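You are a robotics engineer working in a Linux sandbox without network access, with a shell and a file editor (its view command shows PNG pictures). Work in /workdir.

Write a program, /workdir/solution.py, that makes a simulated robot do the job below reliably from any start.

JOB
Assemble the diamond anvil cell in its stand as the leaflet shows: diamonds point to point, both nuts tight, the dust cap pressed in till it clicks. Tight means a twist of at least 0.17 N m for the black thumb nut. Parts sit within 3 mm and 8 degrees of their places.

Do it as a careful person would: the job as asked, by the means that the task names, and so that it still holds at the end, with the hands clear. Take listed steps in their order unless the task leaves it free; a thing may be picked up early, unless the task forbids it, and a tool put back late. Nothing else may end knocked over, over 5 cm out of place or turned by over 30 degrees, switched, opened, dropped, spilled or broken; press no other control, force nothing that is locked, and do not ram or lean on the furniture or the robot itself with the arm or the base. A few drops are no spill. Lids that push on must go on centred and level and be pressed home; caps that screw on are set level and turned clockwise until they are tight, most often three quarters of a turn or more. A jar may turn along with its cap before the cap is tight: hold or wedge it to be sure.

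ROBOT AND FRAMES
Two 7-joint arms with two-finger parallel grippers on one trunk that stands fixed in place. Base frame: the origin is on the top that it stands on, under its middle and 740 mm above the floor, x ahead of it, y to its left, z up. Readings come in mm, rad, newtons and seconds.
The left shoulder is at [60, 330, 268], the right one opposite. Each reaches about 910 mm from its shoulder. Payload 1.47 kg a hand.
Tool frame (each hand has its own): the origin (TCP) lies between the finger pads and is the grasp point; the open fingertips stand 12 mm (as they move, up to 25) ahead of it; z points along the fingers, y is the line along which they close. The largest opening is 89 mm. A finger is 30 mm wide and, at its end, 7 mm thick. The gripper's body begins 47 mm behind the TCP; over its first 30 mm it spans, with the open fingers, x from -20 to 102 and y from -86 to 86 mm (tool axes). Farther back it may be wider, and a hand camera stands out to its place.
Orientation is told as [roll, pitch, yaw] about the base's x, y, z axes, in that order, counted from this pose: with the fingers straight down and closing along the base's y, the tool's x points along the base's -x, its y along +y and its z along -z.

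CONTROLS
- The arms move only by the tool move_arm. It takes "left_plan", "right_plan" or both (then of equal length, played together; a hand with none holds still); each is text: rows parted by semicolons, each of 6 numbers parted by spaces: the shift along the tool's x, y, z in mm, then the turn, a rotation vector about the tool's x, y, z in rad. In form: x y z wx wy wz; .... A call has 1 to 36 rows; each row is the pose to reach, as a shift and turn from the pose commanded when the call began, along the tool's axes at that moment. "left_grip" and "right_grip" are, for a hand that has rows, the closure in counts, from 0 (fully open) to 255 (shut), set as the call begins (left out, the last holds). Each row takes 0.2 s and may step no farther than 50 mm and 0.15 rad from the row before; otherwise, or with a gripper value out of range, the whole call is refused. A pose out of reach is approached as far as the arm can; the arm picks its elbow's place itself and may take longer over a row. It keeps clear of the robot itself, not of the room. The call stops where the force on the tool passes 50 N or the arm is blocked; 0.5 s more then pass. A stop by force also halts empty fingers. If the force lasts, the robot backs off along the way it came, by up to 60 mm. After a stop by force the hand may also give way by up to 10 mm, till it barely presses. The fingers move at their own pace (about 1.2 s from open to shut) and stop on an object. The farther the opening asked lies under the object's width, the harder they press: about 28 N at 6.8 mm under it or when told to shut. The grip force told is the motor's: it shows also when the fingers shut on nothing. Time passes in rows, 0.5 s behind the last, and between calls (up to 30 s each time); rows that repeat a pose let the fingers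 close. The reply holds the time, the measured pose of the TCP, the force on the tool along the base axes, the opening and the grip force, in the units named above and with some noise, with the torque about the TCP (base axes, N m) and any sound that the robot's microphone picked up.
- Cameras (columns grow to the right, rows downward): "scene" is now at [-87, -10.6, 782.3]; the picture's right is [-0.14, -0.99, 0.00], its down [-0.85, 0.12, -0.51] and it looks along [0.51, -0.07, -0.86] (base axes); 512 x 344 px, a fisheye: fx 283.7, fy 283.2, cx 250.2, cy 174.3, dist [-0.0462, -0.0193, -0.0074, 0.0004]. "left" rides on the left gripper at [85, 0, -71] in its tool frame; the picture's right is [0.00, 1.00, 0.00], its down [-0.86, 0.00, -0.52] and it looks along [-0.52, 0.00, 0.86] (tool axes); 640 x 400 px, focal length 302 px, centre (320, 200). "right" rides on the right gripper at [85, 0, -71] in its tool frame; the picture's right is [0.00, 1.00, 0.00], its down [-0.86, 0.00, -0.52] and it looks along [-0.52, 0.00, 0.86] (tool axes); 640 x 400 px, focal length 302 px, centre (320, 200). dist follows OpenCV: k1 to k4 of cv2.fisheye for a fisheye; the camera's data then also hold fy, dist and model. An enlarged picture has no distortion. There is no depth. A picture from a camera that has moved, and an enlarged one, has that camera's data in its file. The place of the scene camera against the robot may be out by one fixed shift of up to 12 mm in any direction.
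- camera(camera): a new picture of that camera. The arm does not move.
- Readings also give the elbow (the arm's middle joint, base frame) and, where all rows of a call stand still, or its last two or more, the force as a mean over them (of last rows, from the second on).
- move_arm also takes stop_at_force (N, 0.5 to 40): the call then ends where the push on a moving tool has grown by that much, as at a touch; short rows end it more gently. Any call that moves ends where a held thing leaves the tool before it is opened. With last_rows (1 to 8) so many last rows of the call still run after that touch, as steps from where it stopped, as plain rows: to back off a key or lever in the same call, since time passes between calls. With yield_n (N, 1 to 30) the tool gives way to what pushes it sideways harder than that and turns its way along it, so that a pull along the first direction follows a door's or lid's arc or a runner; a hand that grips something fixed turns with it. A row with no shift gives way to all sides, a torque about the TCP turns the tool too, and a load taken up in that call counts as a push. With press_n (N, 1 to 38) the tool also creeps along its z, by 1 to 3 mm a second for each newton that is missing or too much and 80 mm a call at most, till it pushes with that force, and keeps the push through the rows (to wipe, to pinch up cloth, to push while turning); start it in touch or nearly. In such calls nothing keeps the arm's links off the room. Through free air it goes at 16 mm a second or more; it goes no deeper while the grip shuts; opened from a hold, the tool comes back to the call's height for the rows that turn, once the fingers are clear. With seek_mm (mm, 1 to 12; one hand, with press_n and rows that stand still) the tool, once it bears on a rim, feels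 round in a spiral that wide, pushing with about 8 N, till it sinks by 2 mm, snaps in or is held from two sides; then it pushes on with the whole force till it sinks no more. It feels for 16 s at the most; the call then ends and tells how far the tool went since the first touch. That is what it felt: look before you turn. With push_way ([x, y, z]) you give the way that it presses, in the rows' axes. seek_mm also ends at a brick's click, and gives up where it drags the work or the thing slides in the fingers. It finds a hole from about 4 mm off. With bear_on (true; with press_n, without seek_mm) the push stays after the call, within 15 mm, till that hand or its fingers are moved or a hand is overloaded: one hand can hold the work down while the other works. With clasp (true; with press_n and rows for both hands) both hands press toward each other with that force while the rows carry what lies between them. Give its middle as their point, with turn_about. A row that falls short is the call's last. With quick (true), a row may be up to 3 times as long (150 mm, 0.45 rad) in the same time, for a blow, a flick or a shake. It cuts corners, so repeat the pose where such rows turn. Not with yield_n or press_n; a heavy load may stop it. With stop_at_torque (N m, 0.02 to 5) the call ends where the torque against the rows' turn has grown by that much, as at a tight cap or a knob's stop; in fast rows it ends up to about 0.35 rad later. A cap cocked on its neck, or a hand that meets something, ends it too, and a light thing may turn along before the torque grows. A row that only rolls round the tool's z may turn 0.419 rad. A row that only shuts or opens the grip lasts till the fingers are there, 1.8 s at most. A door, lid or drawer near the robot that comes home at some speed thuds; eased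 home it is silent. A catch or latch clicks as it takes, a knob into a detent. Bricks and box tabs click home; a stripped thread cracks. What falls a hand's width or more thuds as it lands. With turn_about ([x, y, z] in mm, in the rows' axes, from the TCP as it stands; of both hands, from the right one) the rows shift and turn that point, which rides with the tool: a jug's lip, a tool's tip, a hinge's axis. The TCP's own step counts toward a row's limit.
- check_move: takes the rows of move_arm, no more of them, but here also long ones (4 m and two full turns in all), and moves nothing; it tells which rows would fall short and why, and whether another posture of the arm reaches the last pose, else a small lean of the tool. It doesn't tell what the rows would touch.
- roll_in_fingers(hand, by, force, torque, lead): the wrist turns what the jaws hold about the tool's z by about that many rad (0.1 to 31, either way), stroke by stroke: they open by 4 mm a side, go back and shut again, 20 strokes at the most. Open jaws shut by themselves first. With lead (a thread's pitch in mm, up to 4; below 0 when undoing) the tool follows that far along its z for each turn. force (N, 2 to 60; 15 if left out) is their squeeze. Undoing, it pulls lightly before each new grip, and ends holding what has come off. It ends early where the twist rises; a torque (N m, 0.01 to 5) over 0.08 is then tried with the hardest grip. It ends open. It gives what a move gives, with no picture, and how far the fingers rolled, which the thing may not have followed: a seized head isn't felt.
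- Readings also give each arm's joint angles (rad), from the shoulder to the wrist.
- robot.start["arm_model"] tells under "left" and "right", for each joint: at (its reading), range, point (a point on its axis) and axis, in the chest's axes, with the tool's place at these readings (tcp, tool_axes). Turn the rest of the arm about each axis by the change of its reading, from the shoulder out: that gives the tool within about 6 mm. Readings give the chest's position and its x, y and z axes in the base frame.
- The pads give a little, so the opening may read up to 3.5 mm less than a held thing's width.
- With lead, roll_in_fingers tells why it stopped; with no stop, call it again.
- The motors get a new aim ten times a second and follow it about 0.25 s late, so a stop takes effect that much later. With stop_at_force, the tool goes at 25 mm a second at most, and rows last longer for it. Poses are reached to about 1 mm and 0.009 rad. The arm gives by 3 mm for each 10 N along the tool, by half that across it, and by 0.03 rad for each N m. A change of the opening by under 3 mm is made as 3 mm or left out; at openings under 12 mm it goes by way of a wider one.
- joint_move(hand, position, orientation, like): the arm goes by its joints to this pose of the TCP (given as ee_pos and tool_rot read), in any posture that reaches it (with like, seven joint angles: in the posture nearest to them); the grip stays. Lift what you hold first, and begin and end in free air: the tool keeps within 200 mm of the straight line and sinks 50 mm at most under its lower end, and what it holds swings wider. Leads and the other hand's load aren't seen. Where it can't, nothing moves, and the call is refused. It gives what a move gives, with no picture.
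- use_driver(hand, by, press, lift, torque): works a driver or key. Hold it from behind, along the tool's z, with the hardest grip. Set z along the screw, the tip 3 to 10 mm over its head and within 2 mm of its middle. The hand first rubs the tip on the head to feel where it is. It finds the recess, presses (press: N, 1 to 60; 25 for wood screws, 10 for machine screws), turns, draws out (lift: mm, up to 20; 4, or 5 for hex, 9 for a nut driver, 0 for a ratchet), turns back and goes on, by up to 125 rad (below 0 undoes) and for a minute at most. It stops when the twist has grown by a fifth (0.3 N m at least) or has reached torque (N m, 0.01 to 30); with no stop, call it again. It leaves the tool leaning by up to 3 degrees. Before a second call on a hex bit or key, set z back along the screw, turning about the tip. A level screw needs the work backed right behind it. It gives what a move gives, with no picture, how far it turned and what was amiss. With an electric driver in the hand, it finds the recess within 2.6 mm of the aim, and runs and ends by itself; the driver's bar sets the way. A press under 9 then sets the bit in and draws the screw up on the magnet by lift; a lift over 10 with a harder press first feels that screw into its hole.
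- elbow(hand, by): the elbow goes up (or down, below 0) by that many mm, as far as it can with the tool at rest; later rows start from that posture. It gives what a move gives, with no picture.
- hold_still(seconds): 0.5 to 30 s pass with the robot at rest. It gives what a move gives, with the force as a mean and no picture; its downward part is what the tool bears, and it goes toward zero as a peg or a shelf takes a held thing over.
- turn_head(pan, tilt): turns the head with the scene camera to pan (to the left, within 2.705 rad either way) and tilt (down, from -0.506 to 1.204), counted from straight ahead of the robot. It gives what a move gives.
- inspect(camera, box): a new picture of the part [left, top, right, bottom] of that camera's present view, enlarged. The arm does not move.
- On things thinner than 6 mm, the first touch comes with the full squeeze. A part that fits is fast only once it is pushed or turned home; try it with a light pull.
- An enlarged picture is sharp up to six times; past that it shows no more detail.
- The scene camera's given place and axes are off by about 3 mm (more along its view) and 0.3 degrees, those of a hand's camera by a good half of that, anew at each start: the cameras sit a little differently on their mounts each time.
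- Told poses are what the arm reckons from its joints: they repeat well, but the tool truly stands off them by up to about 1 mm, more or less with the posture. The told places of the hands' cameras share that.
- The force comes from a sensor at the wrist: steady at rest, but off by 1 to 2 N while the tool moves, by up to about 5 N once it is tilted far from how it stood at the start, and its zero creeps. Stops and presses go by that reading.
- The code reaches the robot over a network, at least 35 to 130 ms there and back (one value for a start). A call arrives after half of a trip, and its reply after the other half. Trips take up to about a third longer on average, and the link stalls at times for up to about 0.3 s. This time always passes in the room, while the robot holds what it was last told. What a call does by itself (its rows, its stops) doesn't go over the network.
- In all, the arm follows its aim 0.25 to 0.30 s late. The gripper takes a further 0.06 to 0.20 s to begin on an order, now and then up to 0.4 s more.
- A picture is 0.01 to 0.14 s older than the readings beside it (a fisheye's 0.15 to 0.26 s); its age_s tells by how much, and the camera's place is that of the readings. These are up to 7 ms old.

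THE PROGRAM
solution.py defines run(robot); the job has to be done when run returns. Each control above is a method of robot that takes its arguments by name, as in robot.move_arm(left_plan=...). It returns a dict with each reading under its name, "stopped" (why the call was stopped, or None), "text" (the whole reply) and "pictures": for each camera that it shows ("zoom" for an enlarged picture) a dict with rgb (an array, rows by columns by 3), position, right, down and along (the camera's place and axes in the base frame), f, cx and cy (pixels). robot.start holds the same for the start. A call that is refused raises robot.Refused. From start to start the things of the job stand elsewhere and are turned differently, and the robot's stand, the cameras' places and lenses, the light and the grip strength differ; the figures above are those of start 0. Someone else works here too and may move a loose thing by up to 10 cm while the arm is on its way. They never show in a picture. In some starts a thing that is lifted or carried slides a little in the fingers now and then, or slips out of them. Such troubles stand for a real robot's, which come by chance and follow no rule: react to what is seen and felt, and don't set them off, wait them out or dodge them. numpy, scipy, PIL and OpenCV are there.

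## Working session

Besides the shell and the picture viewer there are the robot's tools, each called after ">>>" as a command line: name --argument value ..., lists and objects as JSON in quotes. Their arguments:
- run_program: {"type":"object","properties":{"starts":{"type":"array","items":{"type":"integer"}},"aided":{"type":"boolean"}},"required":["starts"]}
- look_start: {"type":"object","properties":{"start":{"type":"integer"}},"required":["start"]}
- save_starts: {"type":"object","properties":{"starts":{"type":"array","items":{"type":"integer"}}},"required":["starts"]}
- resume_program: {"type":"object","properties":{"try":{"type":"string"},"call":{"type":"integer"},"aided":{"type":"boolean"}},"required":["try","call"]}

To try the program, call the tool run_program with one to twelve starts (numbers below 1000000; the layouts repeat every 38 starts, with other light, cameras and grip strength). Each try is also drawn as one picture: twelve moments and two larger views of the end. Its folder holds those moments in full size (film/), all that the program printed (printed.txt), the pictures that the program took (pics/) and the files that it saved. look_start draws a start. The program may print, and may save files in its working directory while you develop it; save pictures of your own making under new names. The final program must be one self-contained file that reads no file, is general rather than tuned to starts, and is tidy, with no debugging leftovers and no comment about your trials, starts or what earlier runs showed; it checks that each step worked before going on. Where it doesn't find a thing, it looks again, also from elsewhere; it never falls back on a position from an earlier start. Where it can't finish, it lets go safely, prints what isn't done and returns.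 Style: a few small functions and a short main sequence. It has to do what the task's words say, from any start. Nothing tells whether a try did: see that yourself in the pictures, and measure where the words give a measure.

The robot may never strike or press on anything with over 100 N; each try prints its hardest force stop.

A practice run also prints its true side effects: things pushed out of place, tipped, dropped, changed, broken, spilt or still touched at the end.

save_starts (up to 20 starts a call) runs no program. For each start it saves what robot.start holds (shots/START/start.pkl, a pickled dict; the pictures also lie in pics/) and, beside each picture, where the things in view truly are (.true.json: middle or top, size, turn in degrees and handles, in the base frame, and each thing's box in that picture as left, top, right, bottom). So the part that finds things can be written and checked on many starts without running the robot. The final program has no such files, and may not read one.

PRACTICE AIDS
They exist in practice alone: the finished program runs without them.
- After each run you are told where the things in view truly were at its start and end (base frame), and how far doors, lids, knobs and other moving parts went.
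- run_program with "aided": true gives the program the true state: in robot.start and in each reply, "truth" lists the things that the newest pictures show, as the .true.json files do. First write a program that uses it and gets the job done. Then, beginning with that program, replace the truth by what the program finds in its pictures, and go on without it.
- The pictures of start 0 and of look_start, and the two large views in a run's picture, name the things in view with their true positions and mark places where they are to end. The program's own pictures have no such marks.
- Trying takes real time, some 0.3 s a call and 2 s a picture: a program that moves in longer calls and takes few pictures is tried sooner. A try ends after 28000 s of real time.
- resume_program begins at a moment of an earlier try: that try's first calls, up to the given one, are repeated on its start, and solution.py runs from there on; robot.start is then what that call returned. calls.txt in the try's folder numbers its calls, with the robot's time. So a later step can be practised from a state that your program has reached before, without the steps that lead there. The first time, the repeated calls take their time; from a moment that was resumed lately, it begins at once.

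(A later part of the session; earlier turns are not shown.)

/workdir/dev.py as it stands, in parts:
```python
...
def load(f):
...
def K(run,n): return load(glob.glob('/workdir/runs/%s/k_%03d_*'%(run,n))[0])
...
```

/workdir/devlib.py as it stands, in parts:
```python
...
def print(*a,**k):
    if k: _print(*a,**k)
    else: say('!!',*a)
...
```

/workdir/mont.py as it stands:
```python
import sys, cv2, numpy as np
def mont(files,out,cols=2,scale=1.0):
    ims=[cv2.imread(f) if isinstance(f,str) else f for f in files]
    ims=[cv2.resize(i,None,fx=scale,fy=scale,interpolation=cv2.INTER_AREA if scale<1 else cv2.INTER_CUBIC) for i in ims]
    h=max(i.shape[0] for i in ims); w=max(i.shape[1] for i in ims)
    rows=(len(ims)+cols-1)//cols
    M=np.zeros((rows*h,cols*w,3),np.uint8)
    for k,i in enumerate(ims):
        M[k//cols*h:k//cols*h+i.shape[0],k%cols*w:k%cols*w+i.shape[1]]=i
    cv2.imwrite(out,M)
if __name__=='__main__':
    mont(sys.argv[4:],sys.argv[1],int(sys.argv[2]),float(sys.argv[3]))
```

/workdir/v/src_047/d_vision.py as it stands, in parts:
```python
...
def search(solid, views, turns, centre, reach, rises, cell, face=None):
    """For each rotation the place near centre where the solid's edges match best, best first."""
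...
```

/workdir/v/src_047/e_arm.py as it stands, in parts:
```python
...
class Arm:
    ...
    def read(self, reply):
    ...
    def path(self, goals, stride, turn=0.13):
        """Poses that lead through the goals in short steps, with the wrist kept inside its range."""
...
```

```bash
cd /workdir && grep -n -B3 -A22 'DROP' runs/047_start135/log.txt | cut -c1-220 | head -60; grep -n 'guide pin: it is not' runs/047_start135/log.txt | head -1
```

```text
151-  in hand k46 [-0.   0.2 -0.2] [-0.4  0.3  0. ] err [ 0.   0.3 -0.1] true t180 ANVIL:50/0.88
152-  stand k47 [ 0.2  0.  -0. ] 0.02
153-    insert right cost 0.1 [280.4 -85.7  86.4] lean [-0.   0.6] yaw -114  0s
154:  DROP at [280.4 -85.7 118. ]
155-!! diamond anvil: dropped
156--- survey ANVIL call 473 t 864.5 real 1183 cpu 147
157-look round k48
158-  examine k49 [279.8 -86.   65. ] -> None | ANVIL:26/0.48x ANVIL:-1/0.35x
159-  examine k50 [ 256 -130   25] -> None | CAP:12/0.54x ROCKER:27/0.51x GASKET:24/0.69x SPRING:17/0.82x NUT:18/0.48x ANVIL:21/0.50x CAP:12/0.54x ROCKER:27/0.51x GASKET:24/0.69x SPRING:17/0.82x NUT:18/0.48x ANVIL:21/0.5
160-  examine k51 [406 164   7] -> None | CAP:7/0.40x ROCKER:30/0.49x GASKET:-1/0.34x SPRING:5/0.39x NUT:2/0.37x ANVIL:11/0.46x CAP:7/0.40x ROCKER:30/0.49x GASKET:-1/0.34x SPRING:5/0.39x NUT:2/0.37x ANVIL:11/0.46x CAP:-1
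161-  examine k52 [250 -80  25] -> None | CAP:-5/0.29x ROCKER:-10/0.22x GASKET:-17/0.21x SPRING:-5/0.32x NUT:-12/0.24x ANVIL:-21/0.08x CAP:-5/0.29x ROCKER:-10/0.22x GASKET:-17/0.21x SPRING:-5/0.32x NUT:-12/0.24x ANVIL:-2
162-  examine k53 [306 -96  25] -> None | CAP:-12/0.27x ROCKER:6/0.37x GASKET:-25/0.23x SPRING:-12/0.24x NUT:-13/0.24x ANVIL:-8/0.31x CAP:-12/0.27x ROCKER:6/0.37x GASKET:-25/0.23x SPRING:-12/0.24x NUT:-13/0.24x ANVIL:-8/
163-  examine k54 [386 164   7] -> None | CAP:16/0.60x ROCKER:-2/0.34x GASKET:27/0.46x SPRING:2/0.37x NUT:12/0.44x ANVIL:10/0.42x CAP:16/0.60x ROCKER:-2/0.34x GASKET:27/0.46x SPRING:2/0.37x NUT:12/0.44x ANVIL:10/0.42x CA
164-  examine k55 [ 244 -370   14] -> None | CAP:-14/0.04x ROCKER:-19/0.05x GASKET:-34/0.03x SPRING:0/0.00x NUT:-43/0.04x ANVIL:-41/0.04x CAP:-14/0.04x ROCKER:-19/0.05x GASKET:-34/0.03x SPRING:0/0.00x NUT:-43/0.04x ANVIL
165-  examine k56 [318 -68  25] -> None | CAP:3/0.39x ROCKER:8/0.41x GASKET:-4/0.28x SPRING:4/0.39x NUT:11/0.42x ANVIL:13/0.50x CAP:3/0.39x ROCKER:8/0.41x GASKET:-4/0.28x SPRING:4/0.39x NUT:11/0.42x ANVIL:13/0.50x CAP:-1
166-== step 4 ANVIL call 544 t 1047.8 real 1626 cpu 238
167-!! diamond anvil: it is not in sight
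168--- survey ANVIL call 544 t 1047.8 real 1626 cpu 238
169-look round k57
170-  examine k58 [279.7 -86.1  65. ] -> None | ANVIL:9/0.40x ANVIL:-11/0.28x
171-  examine k59 [ 424 -370    7] -> NUT [ 420.  -364.     7.7] t1 h-0 err [-0.  -0.  -0.3] true t0 | CAP:4/0.37x ROCKER:-1/0.35x GASKET:-40/0.29x SPRING:4/0.37x NUT:212/0.83 ANVIL:4/0.37x
172-  examine k60 [508 156   7] -> ANVIL [510.3 152.9   8.3] t90 h-39 err [ 0.1 -0.7  0.3] true t90 | CAP:12/0.40x ROCKER:29/0.44x GASKET:-14/0.32x SPRING:3/0.36x NUT:1/0.35x ANVIL:109/0.82
173-== step 3 GASKET call 577 t 1121.0 real 1716 cpu 253
174-  examine k61 [279.7 -86.1  52. ] -> GASKET [280.2 -85.9  52.2] t0 h65 err [0.2 0.1 0.2] true t0 | GASKET:323/0.84 GASKET:325/0.85
175-== step 4 ANVIL call 584 t 1136.9 real 1731 cpu 255
176-  examine k62 [510.3 152.9   8.3] -> ANVIL [510.5 153.    8.7] t90 h-39 err [ 0.3 -0.6  0.7] true t90 | ANVIL:80/0.69 ANVIL:80/0.69
206:!! guide pin: it is not in sight
```

View /workdir/runs/047_start135/film.png

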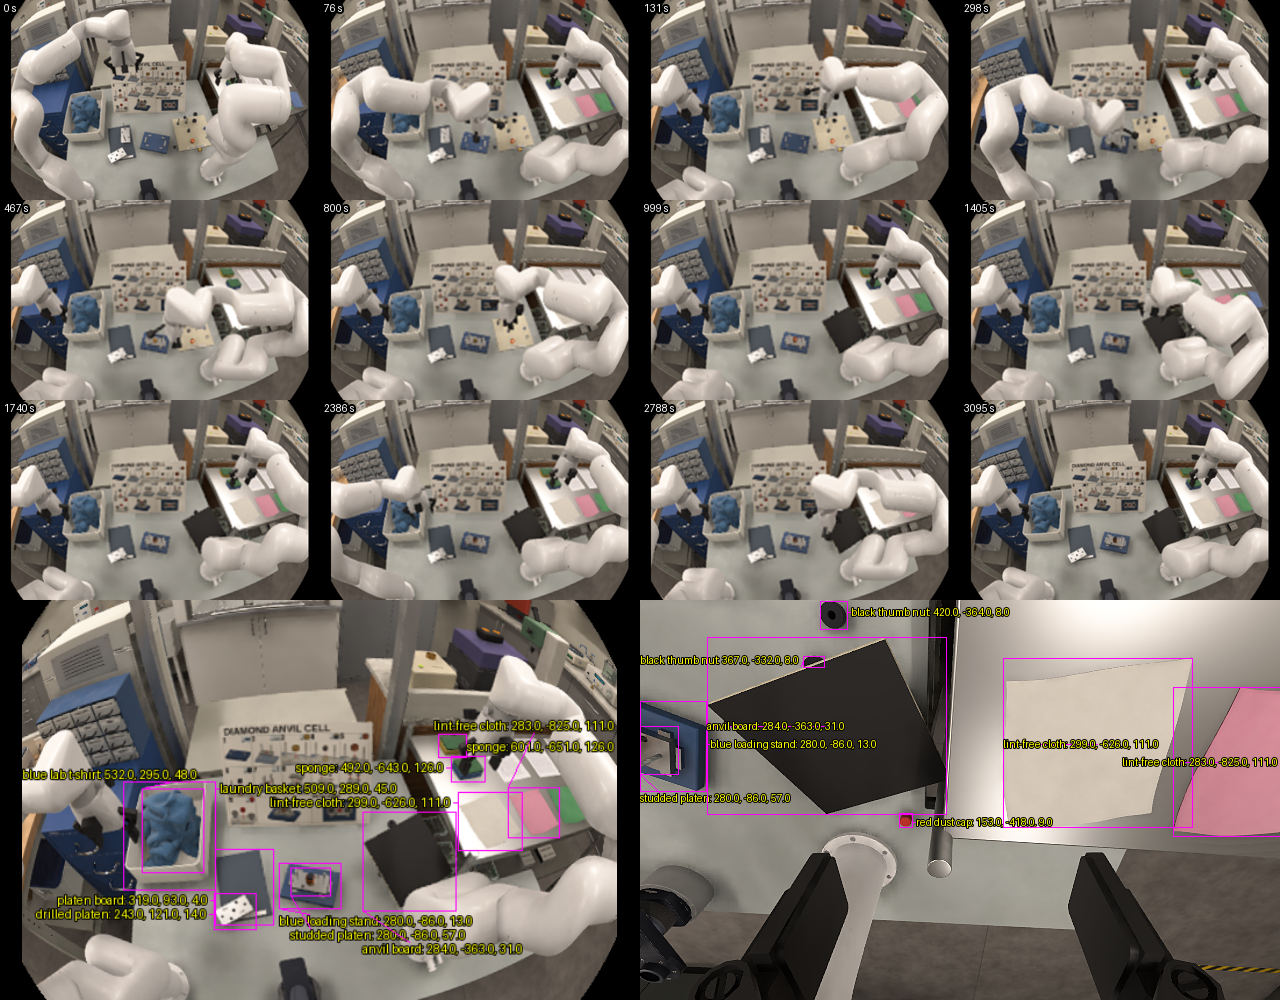

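```bash
cd /workdir && sed -n 138,153p runs/047_start135/log.txt | cut -c1-220; ls runs/047_start135 | head -20; ls runs/047_start135/pics | wc -l; grep -n -E '^ ?(45[0-9]|46[0-9]|47[0-9])\b' runs/047_start135/calls.txt | cut -c1-200; cat kv2.py
```

```text
  in hand k42 [-0.1 -0.1 -0. ] [ 0. -0. -0.] err [-0.6 -0.4 -0.2] true t15 GASKET:97/0.79
  stand k43 [-0.4  0.1  0. ] 0.01
    insert right cost 1.4 [277.4 -92.2  76.5] lean [-13.7   6.3] yaw -115  0s
      #443 move_arm {'stop_at_force': 4} [277.7, -91.9, 76.4] F [-0.3, -1.1, 1.3] w 23.2 {'stopped': 'touch'}
== step 3 GASKET call 445 t 821.8 real 1138 cpu 142
  examine k44 [280.3 -85.8  52. ] -> GASKET [280.3 -85.7  52.7] t180 h179 err [0.3 0.3 0.7] true t0 | GASKET:328/0.83 GASKET:325/0.84
== step 4 ANVIL call 452 t 832.0 real 1148 cpu 144
  examine k45 [ 306.8 -278.4   18.9] -> ANVIL [ 307.2 -278.5   18.8] t180 h180 err [ 0.2 -0.5 -0.2] true t180 | ANVIL:97/0.80 ANVIL:97/0.80
    take_hold right cost -0.5 [ 307.2 -278.5   44.3] lean [0. 0.] yaw -165  hold phi 0 at [ 0.   0.  25.5] w16 direct True 1s
      #462 move_arm {'stop_at_force': 5} [307.3, -278.1, 44.4] F [-0.5, -0.3, -0.1] w 22.3 {}
      #464 move_arm {'stop_at_force': 40} [306.6, -278.6, 69.9] F [-0.4, -0.4, 0.0] w 16.1 {}
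    insert right cost -0.2 [280.1 -85.9  86.6] lean [0.  0.1] yaw -114  0s
    insert right cost 4.3 [ 332.3 -152.5  120. ] lean [0. 0.] yaw -114  0s
  in hand k46 [-0.   0.2 -0.2] [-0.4  0.3  0. ] err [ 0.   0.3 -0.1] true t180 ANVIL:50/0.88
  stand k47 [ 0.2  0.  -0. ] 0.02
    insert right cost 0.1 [280.4 -85.7  86.4] lean [-0.   0.6] yaw -114  0s
calls.txt
film
film.png
k_001_over.pkl
k_002_ex.pkl
k_003_ex.pkl
k_004_ex.pkl
k_005_ex.pkl
k_006_ex.pkl
k_007_ex.pkl
k_008_ex.pkl
k_009_ex.pkl
k_010_ex.pkl
k_011_ex.pkl
k_012_ex.pkl
k_013_ex.pkl
k_014_ex.pkl
k_015_ex.pkl
k_016_held.pkl
k_017_stand.pkl
850
450:450 828.1 s check_move
451:451 832.0 s move_arm
452:452 832.0 s inspect
453:453 833.8 s check_move
454:454 838.6 s move_arm
455:455 838.7 s inspect
456:456 838.9 s check_move
457:457 842.7 s move_arm
458:458 842.8 s inspect
459:459 845.6 s move_arm
460:460 847.1 s check_move
461:461 850.0 s move_arm
462:462 852.2 s move_arm
463:463 853.6 s move_arm
464:464 855.6 s move_arm
465:465 855.7 s check_move
466:466 855.8 s check_move
467:467 859.2 s move_arm
468:468 859.2 s inspect
469:469 859.5 s inspect
470:470 859.8 s check_move
471:471 861.6 s move_arm
472:472 863.0 s move_arm
473:473 864.5 s move_arm
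474:474 865.3 s move_arm
475:475 866.9 s move_arm
476:476 869.7 s move_arm
477:477 873.3 s move_arm
478:478 876.3 s move_arm
479:479 876.4 s camera
# usage: kv2.py RUN start:n ... : raw kept views
from dev import *
ims=[]
for a in sys.argv[2:]:
    s,n=a.split(':'); d=K(sys.argv[1]+'_start'+s,int(n))
    for v in d['views']: ims.append(draw(v,[],gamma=.7)[:,110:530])
mont(ims,'v/a.png',4,1)
```

```bash
cd /workdir && export OMP_NUM_THREADS=1 OPENBLAS_NUM_THREADS=1 && python3 kv2.py 047 135:45 135:47 135:48 135:49; python3 - <<'E'
from dev import *
for k in range(44,58):
    d=K('047_start135',k); print(k,[(t['name'][:14],t['centre'],t.get('tilt')) for t in d['truth'] if 'anvil board' in t['name'] or t['name'].startswith('diamond')])
E
```

```text
44 [('diamond anvil', [280.0, -86.0, 44.0], 0), ('diamond anvil', [307.0, -278.0, 18.0], 180)]
45 [('diamond anvil', [280.0, -86.0, 44.0], 0), ('diamond anvil', [307.0, -278.0, 18.0], 180), ('anvil board', [297.0, -302.0, 11.0], 0)]
46 [('diamond anvil', [280.0, -86.0, 44.0], 0), ('diamond anvil', [333.0, -153.0, 94.0], 180), ('anvil board', [297.0, -302.0, 11.0], 0)]
47 [('diamond anvil', [280.0, -86.0, 44.0], 0), ('diamond anvil', [333.0, -153.0, 94.0], 180), ('anvil board', [297.0, -302.0, 11.0], 0)]
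48 [('diamond anvil', [280.0, -86.0, 44.0], 0), ('diamond anvil', [352.0, -134.0, -14.0], 180)]
49 [('anvil board', [297.0, -302.0, 11.0], 0)]
50 [('anvil board', [297.0, -302.0, 11.0], 0)]
51 []
52 [('diamond anvil', [280.0, -86.0, 44.0], 0), ('anvil board', [297.0, -302.0, 11.0], 0)]
53 [('diamond anvil', [280.0, -86.0, 44.0], 0), ('anvil board', [284.0, -363.0, 31.0], 160)]
54 []
55 [('anvil board', [284.0, -363.0, 31.0], 160)]
56 []
57 [('diamond anvil', [511.0, 153.0, 8.0], 90), ('anvil board', [284.0, -363.0, 31.0], 160)]
```

View /workdir/v/a.png

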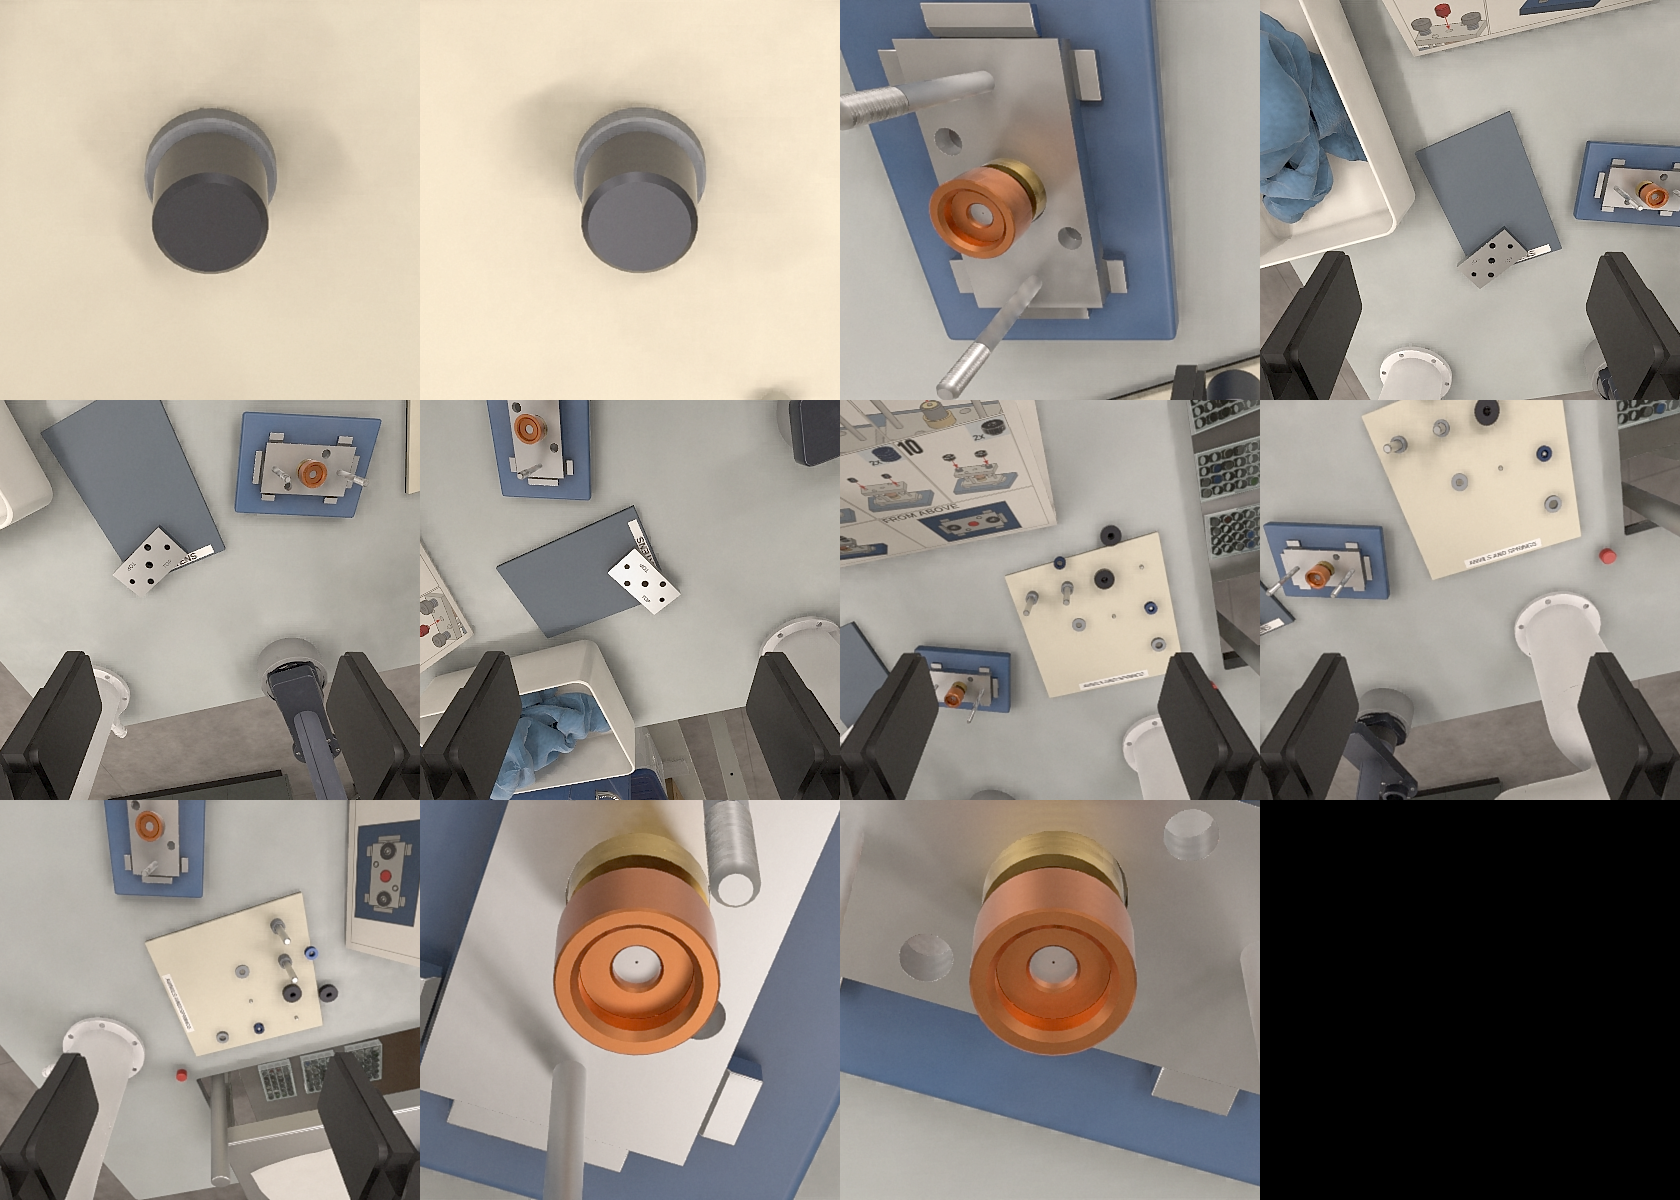

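```bash
cd /workdir && export OMP_NUM_THREADS=1 OPENBLAS_NUM_THREADS=1 && grep -A14 'DROP at \[293' runs/047_start131/log.txt | cut -c1-150; python3 - <<'E'
from dev import *
last=None
for k in range(25,75):
    d=K('047_start131',k); r=[(t['centre'],t.get('tilt')) for t in d['truth'] if t['name'].startswith('diamond')]
    if r and r!=last: print(k,r); last=r
E
grep -A400 'DROP at \[352' runs/047_start133/log.txt | grep -E -A4 'take_hold|nudge|-> PIN' | grep -v -E 'look round|^--|ANVIL' | cut -c1-150 | head -48
```

```text
  DROP at [293.6 -96.5  71.4]
!! diamond anvil: dropped
-- survey ANVIL call 442 t 808.2 real 1068 cpu 142
look round k51
  examine k52 [374.6 -77.1  47. ] -> None | ANVIL:14/0.46x ANVIL:-30/0.21x
  examine k53 [ 260 -350   14] -> None | CAP:22/0.90x ROCKER:17/0.60x GASKET:-13/0.31x SPRING:18/0.64x NUT:-5/0.33x ANVIL:2/0.37x CAP:22/0.90x ROCKER:
  examine k54 [504 188   7] -> None | CAP:-9/0.31x ROCKER:18/0.43x GASKET:6/0.37x SPRING:-3/0.34x NUT:4/0.36x ANVIL:2/0.36x
  examine k55 [346 -86  25] -> None | CAP:8/0.51x ROCKER:28/0.94x GASKET:27/0.70x SPRING:22/0.75x NUT:16/0.60x ANVIL:18/0.50x
  examine k56 [ 184 -530    7] -> None | CAP:11/0.40x ROCKER:41/0.48x GASKET:20/0.40x SPRING:20/0.43x NUT:24/0.42x ANVIL:19/0.43x
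  examine k57 [402 -70  25] -> None | CAP:3/0.38x ROCKER:0/0.35x GASKET:3/0.40x SPRING:-3/0.34x NUT:-12/0.26x ANVIL:6/0.71x CAP:3/0.38x ROCKER:0/0.35x
  examine k58 [ 188 -460    7] -> None | CAP:11/0.39x ROCKER:0/0.35x GASKET:-7/0.33x SPRING:10/0.39x NUT:-4/0.34x ANVIL:16/0.41x
  examine k59 [ 360 -448    7] -> None | CAP:18/0.42x ROCKER:37/0.46x GASKET:17/0.39x SPRING:9/0.39x NUT:10/0.38x ANVIL:20/0.44x
== step 1 ROCKER call 514 t 976.5 real 1322 cpu 199
  examine k60 [374.6 -77.1  33. ] -> ROCKER [373.9 -76.9  32.8] t1 h-76 err [-0.1 -0.9 -0.2] true t0 | ROCKER:120/0.70 ROCKER:121/0.70
== step 2 ANVIL call 520 t 990.0 real 1336 cpu 201
25 [([337.0, -160.0, 8.0], 163), ([323.0, -257.0, 18.0], 180)]
51 [([280.0, -128.0, -11.0], 180), ([323.0, -257.0, 18.0], 180)]
52 [([323.0, -257.0, 18.0], 180)]
62 [([318.0, -138.0, 8.0], 0)]
73 [([312.0, -134.0, 94.0], 0)]
  examine k55 [362 -54   7] -> PIN [360.  -45.    4.1] t90 h76 err [-0.   1.   0.1] true t90 | PIN:-8/0.31x PIN:98/0.76
== step 5 PIN call 541 t 1012.2 real 1379 cpu 198
  examine k57 [360.  -45.    4.1] -> PIN [360.  -44.9   4.7] t90 h76 err [-0.   1.1  0.7] true t90 | PIN:-3/0.33x PIN:107/0.80 PIN:107/0.80
    take_hold right cost 37.9 [357.8 -76.2  24.7] lean [46.9  0.6] yaw -110  hold phi 45 at [ 7.3  0.  36.5] w8 direct True 3s
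      #558 move_arm {'stop_at_force': 5} [359.0, -76.3, 30.4] F [-0.6, 0.5, 1.5] w 13.6 {'stopped': 'touch'}
!! guide pin: the fingers did not get down to it
  examine k60 [360 -54   7] -> PIN [360.  -45.1   4.4] t90 h-104 err [-0.   0.9  0.4] true t90 | PIN:-2/0.34x PIN:123/0.86
== step 5 PIN call 596 t 1140.1 real 1576 cpu 238
  examine k62 [360.  -45.1   4.4] -> PIN [359.8 -45.    4.3] t90 h-104 err [-0.2  1.   0.3] true t90 | PIN:4/0.37x PIN:124/0.88 PIN:124/0.88
    take_hold right cost 40.0 [356.5 -79.   22.5] lean [32.7  6. ] yaw -108  hold phi 60 at [19.9  0.  33.2] w8 direct True 3s
      #612 move_arm {'stop_at_force': 5} [358.8, -78.9, 31.6] F [-0.8, 0.3, 1.8] w 14.0 {'stopped': 'touch'}
!! guide pin: the fingers did not get down to it
  examine k65 [360 -54   7] -> PIN [359.9 -45.2   4.6] t90 h-104 err [-0.1  0.8  0.6] true t90 | PIN:1/0.36x PIN:131/0.89
== step 5 PIN call 647 t 1258.5 real 1735 cpu 273
  examine k67 [359.9 -45.2   4.6] -> PIN [360.  -45.4   4.1] t90 h-104 err [-0.   0.6  0.1] true t90 | PIN:2/0.36x PIN:127/0.88 PIN:129/0.89
    nudge right cost 31.3 [362.4 -49.6  33.2] lean [9.9 5.7] yaw 120  0s
      #656 move_arm {'stop_at_force': 5} [362.0, -49.0, 41.4] F [-0.1, 0.3, 0.5] w 0.0 {}
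      #657 move_arm {'stop_at_force': 3} [362.2, -49.2, 40.7] F [-0.4, 0.1, 1.2] w 0.0 {'stopped': 'touch'}
      #659 move_arm {'stop_at_force': 15} [374.1, -70.0, 38.6] F [-0.5, 0.6, 0.6] w 0.0 {}
== step 5 PIN call 660 t 1290.9 real 1771 cpu 282
  examine k68 [369.  -60.9   4.1] -> PIN [360.  -45.2   4.2] t90 h-104 err [-0.   0.8  0.2] true t90 | PIN:-21/0.19x PIN:131/0.88 PIN:-39/0.19x
    take_hold right cost 44.0 [357.8 -76.5  24.1] lean [46.9  0.6] yaw -110  hold phi 45 at [ 7.3  0.  36.5] w8 direct True 3s
      #676 move_arm {'stop_at_force': 5} [359.5, -76.9, 30.7] F [-0.5, -0.1, 1.6] w 14.4 {'stopped': 'touch'}
!! guide pin: the fingers did not get down to it
  examine k71 [360 -54   7] -> PIN [359.9 -44.9   4.6] t90 h-104 err [-0.1  1.1  0.6] true t90 | PIN:-3/0.33x PIN:135/0.92
== step 5 PIN call 714 t 1414.3 real 1935 cpu 319
  examine k73 [359.9 -44.9   4.6] -> PIN [360.  -45.    4.6] t90 h-104 err [0.  1.  0.6] true t90 | PIN:6/0.38x PIN:135/0.93 PIN:135/0.93
    take_hold right cost 45.7 [354.9 -85.1  21.9] lean [18.2 10.6] yaw 74  hold phi 75 at [-34.2   0.   27.7] w8 direct True 3s
      #725 move_arm {'stop_at_force': 5} [356.7, -85.6, 30.6] F [-0.8, 0.3, 2.0] w 14.0 {'stopped': 'touch'}
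!! guide pin: the fingers did not get down to it
  examine k76 [360 -54   7] -> PIN [360.  -45.2   4.1] t90 h-104 err [0.  0.8 0.1] true t90 | PIN:3/0.37x PIN:129/0.88
== step 5 PIN call 760 t 1532.5 real 2090 cpu 356
  examine k78 [360.  -45.2   4.1] -> PIN [359.8 -44.9   4.4] t90 h-104 err [-0.2  1.1  0.4] true t90 | PIN:-1/0.34x PIN:133/0.90 PIN:133/0.90
    nudge right cost 31.4 [359.8 -44.9  34. ] lean [0. 0.] yaw 135  0s
      #769 move_arm {'stop_at_force': 5} [359.7, -45.1, 43.6] F [-0.1, 0.0, 1.2] w 0.0 {'stopped': 'touch'}
      #770 move_arm {'stop_at_force': 3} [359.7, -45.0, 43.6] F [-0.2, 0.0, 1.4] w 0.0 {'stopped': 'touch'}
      #772 move_arm {'stop_at_force': 15} [376.7, -62.4, 41.8] F [-0.4, 0.4, 0.4] w 0.0 {}
== step 5 PIN call 773 t 1565.0 real 2131 cpu 365
  examine k79 [372.5 -57.7   4.4] -> PIN [359.9 -45.    4.4] t90 h-104 err [-0.1  1.   0.4] true t90 | PIN:-17/0.23x PIN:125/0.86 PIN:-62/0.10x
    take_hold right cost 45.9 [359.  -86.2  19.9] lean [22.2 24.7] yaw 72  hold phi 75 at [-34.2   0.   27.7] w8 direct True 3s
      #792 move_arm {'stop_at_force': 5} [364.4, -88.0, 30.7] F [-1.0, -0.5, 1.6] w 13.6 {'stopped': 'touch'}
!! guide pin: the fingers did not get down to it
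  examine k82 [362 -54   7] -> PIN [359.7 -44.8   4.2] t90 h-104 err [-0.3  1.2  0.2] true t90 | PIN:-1/0.34x PIN:117/0.83
== step 5 PIN call 827 t 1683.9 real 2274 cpu 401
  examine k84 [359.7 -44.8   4.2] -> PIN [360.  -45.    4.3] t90 h-104 err [-0.   1.   0.3] true t90 | PIN:-16/0.27x PIN:124/0.87 PIN:125/0.87
    take_hold right cost 46.0 [356.7 -79.1  22.5] lean [32.7  6. ] yaw -108  hold phi 60 at [19.9  0.  33.2] w8 direct True 3s
      #843 move_arm {'stop_at_force': 5} [358.4, -80.1, 31.5] F [-0.7, -0.3, 0.9] w 14.0 {'stopped': 'touch'}
!! guide pin: the fingers did not get down to it
```

```bash
cd /workdir && export OMP_NUM_THREADS=1 OPENBLAS_NUM_THREADS=1 && cat > t51.py <<'E'
import glob,pickle,re,os
for f in sorted(glob.glob('runs/0[234]*_start*/log.txt')):
    L=open(f).read().split('\n'); d=os.path.dirname(f)
    for i,l in enumerate(L):
        if l.startswith('!! diamond anvil') and re.search('dropped|slipped|left the tool',l):
            k=next((int(m[1]) for x in L[i:] if (m:=re.match(r'look round k(\d+)',x))),None)
            if not k: continue
            g=glob.glob(d+'/k_%03d_*'%k)
            if not g: continue
            t=pickle.load(open(g[0],'rb'))['truth']
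            h=next(x for x in L[i::-1] if 'take_hold' in x); st=next(x for x in L[i::-1] if '== step' in x).split()[2]
            pos=re.search(r'\[[-\d., ]+\]',L[i-1]); 
            print(d[5:],st,'D' if 'dropped' in l else 'S',re.search(r'phi \d+',h)[0],pos and pos[0],[(x['centre'],x['tilt']) for x in t if x['name'].startswith('diamond') and abs(x['centre'][2]-44)>1.5 and x['centre'][2]!=18])
E
python3 t51.py
```

```text
028_start2 3 D phi 0 [205.3 -86.7 134.8] [([99.0, -120.0, 8.0], 90)]
028_start2 5 D phi 0 [262.3 -85.2  93.6] [([254.0, -77.0, 27.0], 163)]
028_start5 3 D phi 0 [ 299. -206.  119.] [([336.0, -283.0, 16.0], 90)]
028_start5 3 S phi 90 [358.9, -237.8, 71.0] [([352.0, -260.0, 30.0], 77)]
028_start6 3 D phi 0 [ 275.1 -102.3  134.8] [([227.0, -175.0, 8.0], 0)]
028_start6 5 D phi 0 [ 327.9 -190.7   70.2] [([341.0, -208.0, 16.0], 163)]
028_start7 3 D phi 0 [ 344.1 -115.2   72.8] [([332.0, -130.0, 8.0], 90)]
028_start7 5 D phi 0 [ 313.2 -111.7   72.8] [([319.0, -136.0, 8.0], 180)]
028_start8 4 D phi 90 [ 310.4 -157.4   73.1] [([289.0, -109.0, 8.0], 90)]
030_start16 4 D phi 0 [ 316.4 -181.8   96.4] [([313.0, -195.0, 16.0], 163)]
030_start2 2 D phi 0 [260.  -76.7 134.8] [([310.0, -148.0, 8.0], 0)]
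030_start2 4 D phi 0 [260.  -78.7 134.8] [([418.0, -250.0, 8.0], 90)]
030_start5 4 D phi 0 [ 297.4 -204.4  134.8] [([283.0, -250.0, 16.0], 90)]
030_start5 4 S phi 0 [312.2, -55.9, 106.7] [([318.0, -39.0, 8.0], 0)]
030_start5 4 S phi 0 [324.3, -34.7, 93.8] [([249.0, -83.0, 8.0], 0)]
030_start5 4 S phi 0 [328.4, 40.9, 67.1] [([334.0, 25.0, 16.0], 90)]
030_start8 2 D phi 75 [272.2 -66.5 144.1] [([307.0, -125.0, 8.0], 0)]
032_start4 2 S phi 0 [275.2, -173.6, 72.7] [([272.0, -219.0, 16.0], 90)]
034_start0 2 D phi 0 [ 282.3 -159.2   70.2] [([284.0, -175.0, 16.0], 0)]
034_start1 2 D phi 0 [ 312.  -116.1   70.3] [([320.0, -141.0, 16.0], 0)]
034_start11 4 D phi 0 [ 261.8 -152.    70.1] [([260.0, -184.0, 16.0], 163)]
034_start18 2 D phi 0 [ 321.4 -216.4   96.7] []
034_start2 4 D phi 0 [ 225.7 -135.5   70.3] [([270.0, -152.0, 8.0], 180)]
034_start5 4 D phi 0 [ 338.7 -231.6  114. ] [([331.0, -245.0, 16.0], 163)]
034_start8 2 D phi 90 [ 273.6 -185.7   77.2] [([296.0, -206.0, 16.0], 90)]
036_start64 2 S phi 0 [317.8, -274.5, 60.1] [([318.0, -274.0, 16.0], 0)]
041_start81 4 S phi 0 [308.4, -278.9, 98.6] [([321.0, -256.0, 16.0], 90)]
041_start81 4 S phi 90 [324.3, 41.9, 74.8] [([331.0, 40.0, 16.0], 163)]
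042_start116 4 S phi 0 [220.4, -146.2, 106.9] []
042_start118 4 D phi 0 [ 261.2 -218.5   70.7] [([266.0, -237.0, 16.0], 163)]
042_start120 4 D phi 0 [ 291.1 -131.8   87. ] [([287.0, -119.0, 8.0], 0)]
042_start120 4 S phi 75 [377.1, 7.8, 71.8] [([386.0, 1.0, 8.0], 90)]
042_start121 2 D phi 0 [ 275.2 -250.    70.2] [([281.0, -281.0, 16.0], 90)]
042_start123 4 D phi 0 [ 331.  -240.8  114.9] [([310.0, -252.0, 16.0], 90)]
047_start131 2 D phi 180 [293.6 -96.5  71.4] [([280.0, -128.0, -11.0], 180)]
047_start131 2 S phi 165 [297.4, -157.9, 70.8] [([318.0, -138.0, 8.0], 0)]
047_start132 2 D phi 0 [ 309.2 -235.7   96.4] [([303.0, -244.0, 16.0], 0)]
047_start133 4 D phi 0 [ 265.5 -101.3  120. ] [([267.0, -115.0, 8.0], 90)]
047_start134 4 D phi 0 [ 290.7 -185.6  107.9] [([289.0, -193.0, 16.0], 163)]
047_start135 4 D phi 0 [280.4 -85.7 118. ] [([352.0, -134.0, -14.0], 180)]
047_start136 2 D phi 0 [ 275.  -155.6   72.5] [([70.0, -186.0, 8.0], 90)]
047_start136 4 D phi 0 [ 324.1 -134.5  103.4] [([321.0, -138.0, 8.0], 90)]
047_start136 4 S phi 90 [315.6, -101.8, 88.7] [([324.0, -123.0, 8.0], 0)]
047_start137 2 D phi 0 [ 318.6 -156.9   70.5] [([331.0, -196.0, 16.0], 90)]
047_start138 2 D phi 15 [ 275.  -244.7   72. ] [([272.0, -286.0, 16.0], 90)]
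047_start138 4 D phi 0 [ 271.1 -293.    70.4] [([274.0, -314.0, 16.0], 163)]
047_start141 2 D phi 0 [372.7 -40.9 117.9] [([237.0, -126.0, 8.0], 90)]
047_start141 2 S phi 0 [284.3, -211.1, 62.9] [([296.0, -222.0, 16.0], 90)]
047_start141 4 D phi 0 [ 350.9 -122.4   70.4] [([354.0, -119.0, 8.0], 90)]
047_start141 4 S phi 0 [348.6, -125.6, 71.0] [([407.0, 61.0, 8.0], 90)]
```

```bash
cd /workdir && export OMP_NUM_THREADS=1 OPENBLAS_NUM_THREADS=1 && python3 kv2.py 047 133:57 133:67; grep -E 'nudge|take_hold.*w8|did not' runs/047_start137/log.txt | cut -c1-150;  grep -B3 'did not' runs/047_start13[29]/log.txt runs/047_start141/log.txt | cut -c15-190
```

```text
    take_hold right cost -0.3 [ 410.4 -176.5   81.5] lean [0. 0.] yaw -151  hold phi 0 at [ 0.   0.  43.2] w8 direct True 2s
    take_hold right cost 45.3 [482.6 -27.   27.4] lean [-40.5 -23.7] yaw 100  hold phi 45 at [ 7.3  0.  41.5] w8 direct True 3s
!! guide pin: the fingers did not get down to it
    take_hold right cost 45.7 [483.4 -26.4  23.5] lean [-25.5 -21.4] yaw 102  hold phi 60 at [19.9  0.  34.7] w8 direct True 3s
!! guide pin: the fingers did not get down to it
    nudge right cost 2.6 [494.4 -54.9  33.5] lean [-8.1 -8.1] yaw -45  0s
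    take_hold right cost 51.0 [483.  -23.6  25. ] lean [-40.5 -23.7] yaw 100  hold phi 45 at [11.3  0.  41.5] w8 direct True 3s
!! guide pin: the fingers did not get down to it
    take_hold right cost 50.6 [484.4 -26.7  22.3] lean [-25.4 -21.4] yaw 102  hold phi 60 at [19.9  0.  33.2] w8 direct True 3s
!! guide pin: the fingers did not get down to it
    nudge right cost 4.9 [496.  -53.8  32.8] lean [-9.9 -5.7] yaw -60  0s
    take_hold right cost 28.7 [480.7 -11.5  27.3] lean [-0. -0.] yaw -74  hold phi 90 at [-28.    0.   23.2] w8 direct False 4s
    take_hold left cost 25.7 [281.5   3.4  26.5] lean [-52.   29.9] yaw 60  hold phi 30 at [-0.5  0.  44.1] w8 direct True 6s
    take_hold right cost -0.3 [ 412.7 -224.5   81.2] lean [0. 0.] yaw -166  hold phi 0 at [ 0.   0.  43.2] w8 direct True 1s
    take_hold right cost 13.7 [ 398.7 -135.8   34.2] lean [ -1.1 -35.2] yaw 57  hold phi 60 at [-7.9  0.  34.7] w8 direct True 4s
    take_hold right cost 13.0 [266.7 -64.3  29.6] lean [-14.5   3.9] yaw -105  hold phi 75 at [-10.2   0.   29.2] w8 direct True 7s
132/log.txt-  examine k96 [ 345.8 -277.4   20.1] -> NUT [ 345.8 -277.4   20.7] t90 h113 err [ 1.8  0.6 -0.3] true t90 | NUT:138/0.72 NUT:134/0.71
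132/log.txt-    take_hold right cost 16.3 [ 340.3 -264.5   45.1] lean [-41.4 -17.7] yaw 113  hold phi 45 at [-7.3  0.  27.2] w25 direct False 2s
132/log.txt-      #893 move_arm {'stop_at_force': 5} [340.9, -264.2, 52.6] F [0.9, -1.0, 0.1] w 31.3 {'stopped': 'touch'}
132/log.txt:!! thumb nut: the fingers did not get down to it

132/log.txt-  examine k100 [ 345.6 -277.5   20.3] -> NUT [ 345.8 -277.4   20.5] t90 h113 err [ 1.8  0.6 -0.5] true t90 | NUT:148/0.75 NUT:144/0.74
132/log.txt-    take_hold right cost 23.2 [ 340.3 -264.4   44.9] lean [-41.5 -17.4] yaw 113  hold phi 45 at [-7.3  0.  27.2] w25 direct False 2s
132/log.txt-      #938 move_arm {'stop_at_force': 5} [340.9, -264.8, 52.1] F [0.7, -1.5, 1.0] w 31.3 {'stopped': 'touch'}
132/log.txt:!! thumb nut: the fingers did not get down to it

139/log.txt-  examine k28 [ 273.4 -224.1   10. ] -> ROCKER [ 273.2 -223.9    9.9] t36 h87 err [ 1.2  0.1 -1.1] true t36 | ROCKER:179/0.78 ROCKER:180/0.78
139/log.txt-    take_hold right cost 5.0 [ 265.2 -214.    37.1] lean [-36.4   1.9] yaw 42  hold phi 0 at [-12.    0.   27.5] w22 direct True 4s
139/log.txt-      #287 move_arm {'stop_at_force': 5} [263.1, -210.1, 45.7] F [-0.5, 0.3, 0.3] w 28.0 {'stopped': 'touch'}
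139/log.txt:!! brass rocker: the fingers did not get down to it

141/log.txt-  examine k55 [ 354.7 -118.4    8. ] -> ANVIL [ 354.8 -118.8    8.2] t90 h-169 err [-0.2  0.1  0.2] true t90 | ANVIL:88/0.83 ANVIL:85/0.81
141/log.txt-    take_hold right cost 25.8 [ 364.6 -116.8   32.7] lean [0. 0.] yaw -169  hold phi 90 at [-10.    0.   24.5] w16 direct False 2s
141/log.txt-      #553 move_arm {'stop_at_force': 5} [364.8, -116.7, 36.3] F [-0.9, -0.7, 0.9] w 21.9 {'stopped': 'touch'}
141/log.txt:!! diamond anvil: the fingers did not get down to it

141/log.txt-  examine k60 [ 354.6 -118.5    7.8] -> ANVIL [ 354.8 -118.4    8.5] t90 h-169 err [-0.2  0.4  0.5] true t90 | ANVIL:76/0.76 ANVIL:77/0.77
141/log.txt-    take_hold right cost 27.9 [ 364.6 -116.5   33. ] lean [0. 0.] yaw -169  hold phi 90 at [-10.    0.   24.5] w16 direct False 2s
141/log.txt-      #598 move_arm {'stop_at_force': 5} [364.6, -116.4, 36.5] F [-0.8, -0.4, 0.9] w 21.9 {'stopped': 'touch'}
141/log.txt:!! diamond anvil: the fingers did not get down to it
```

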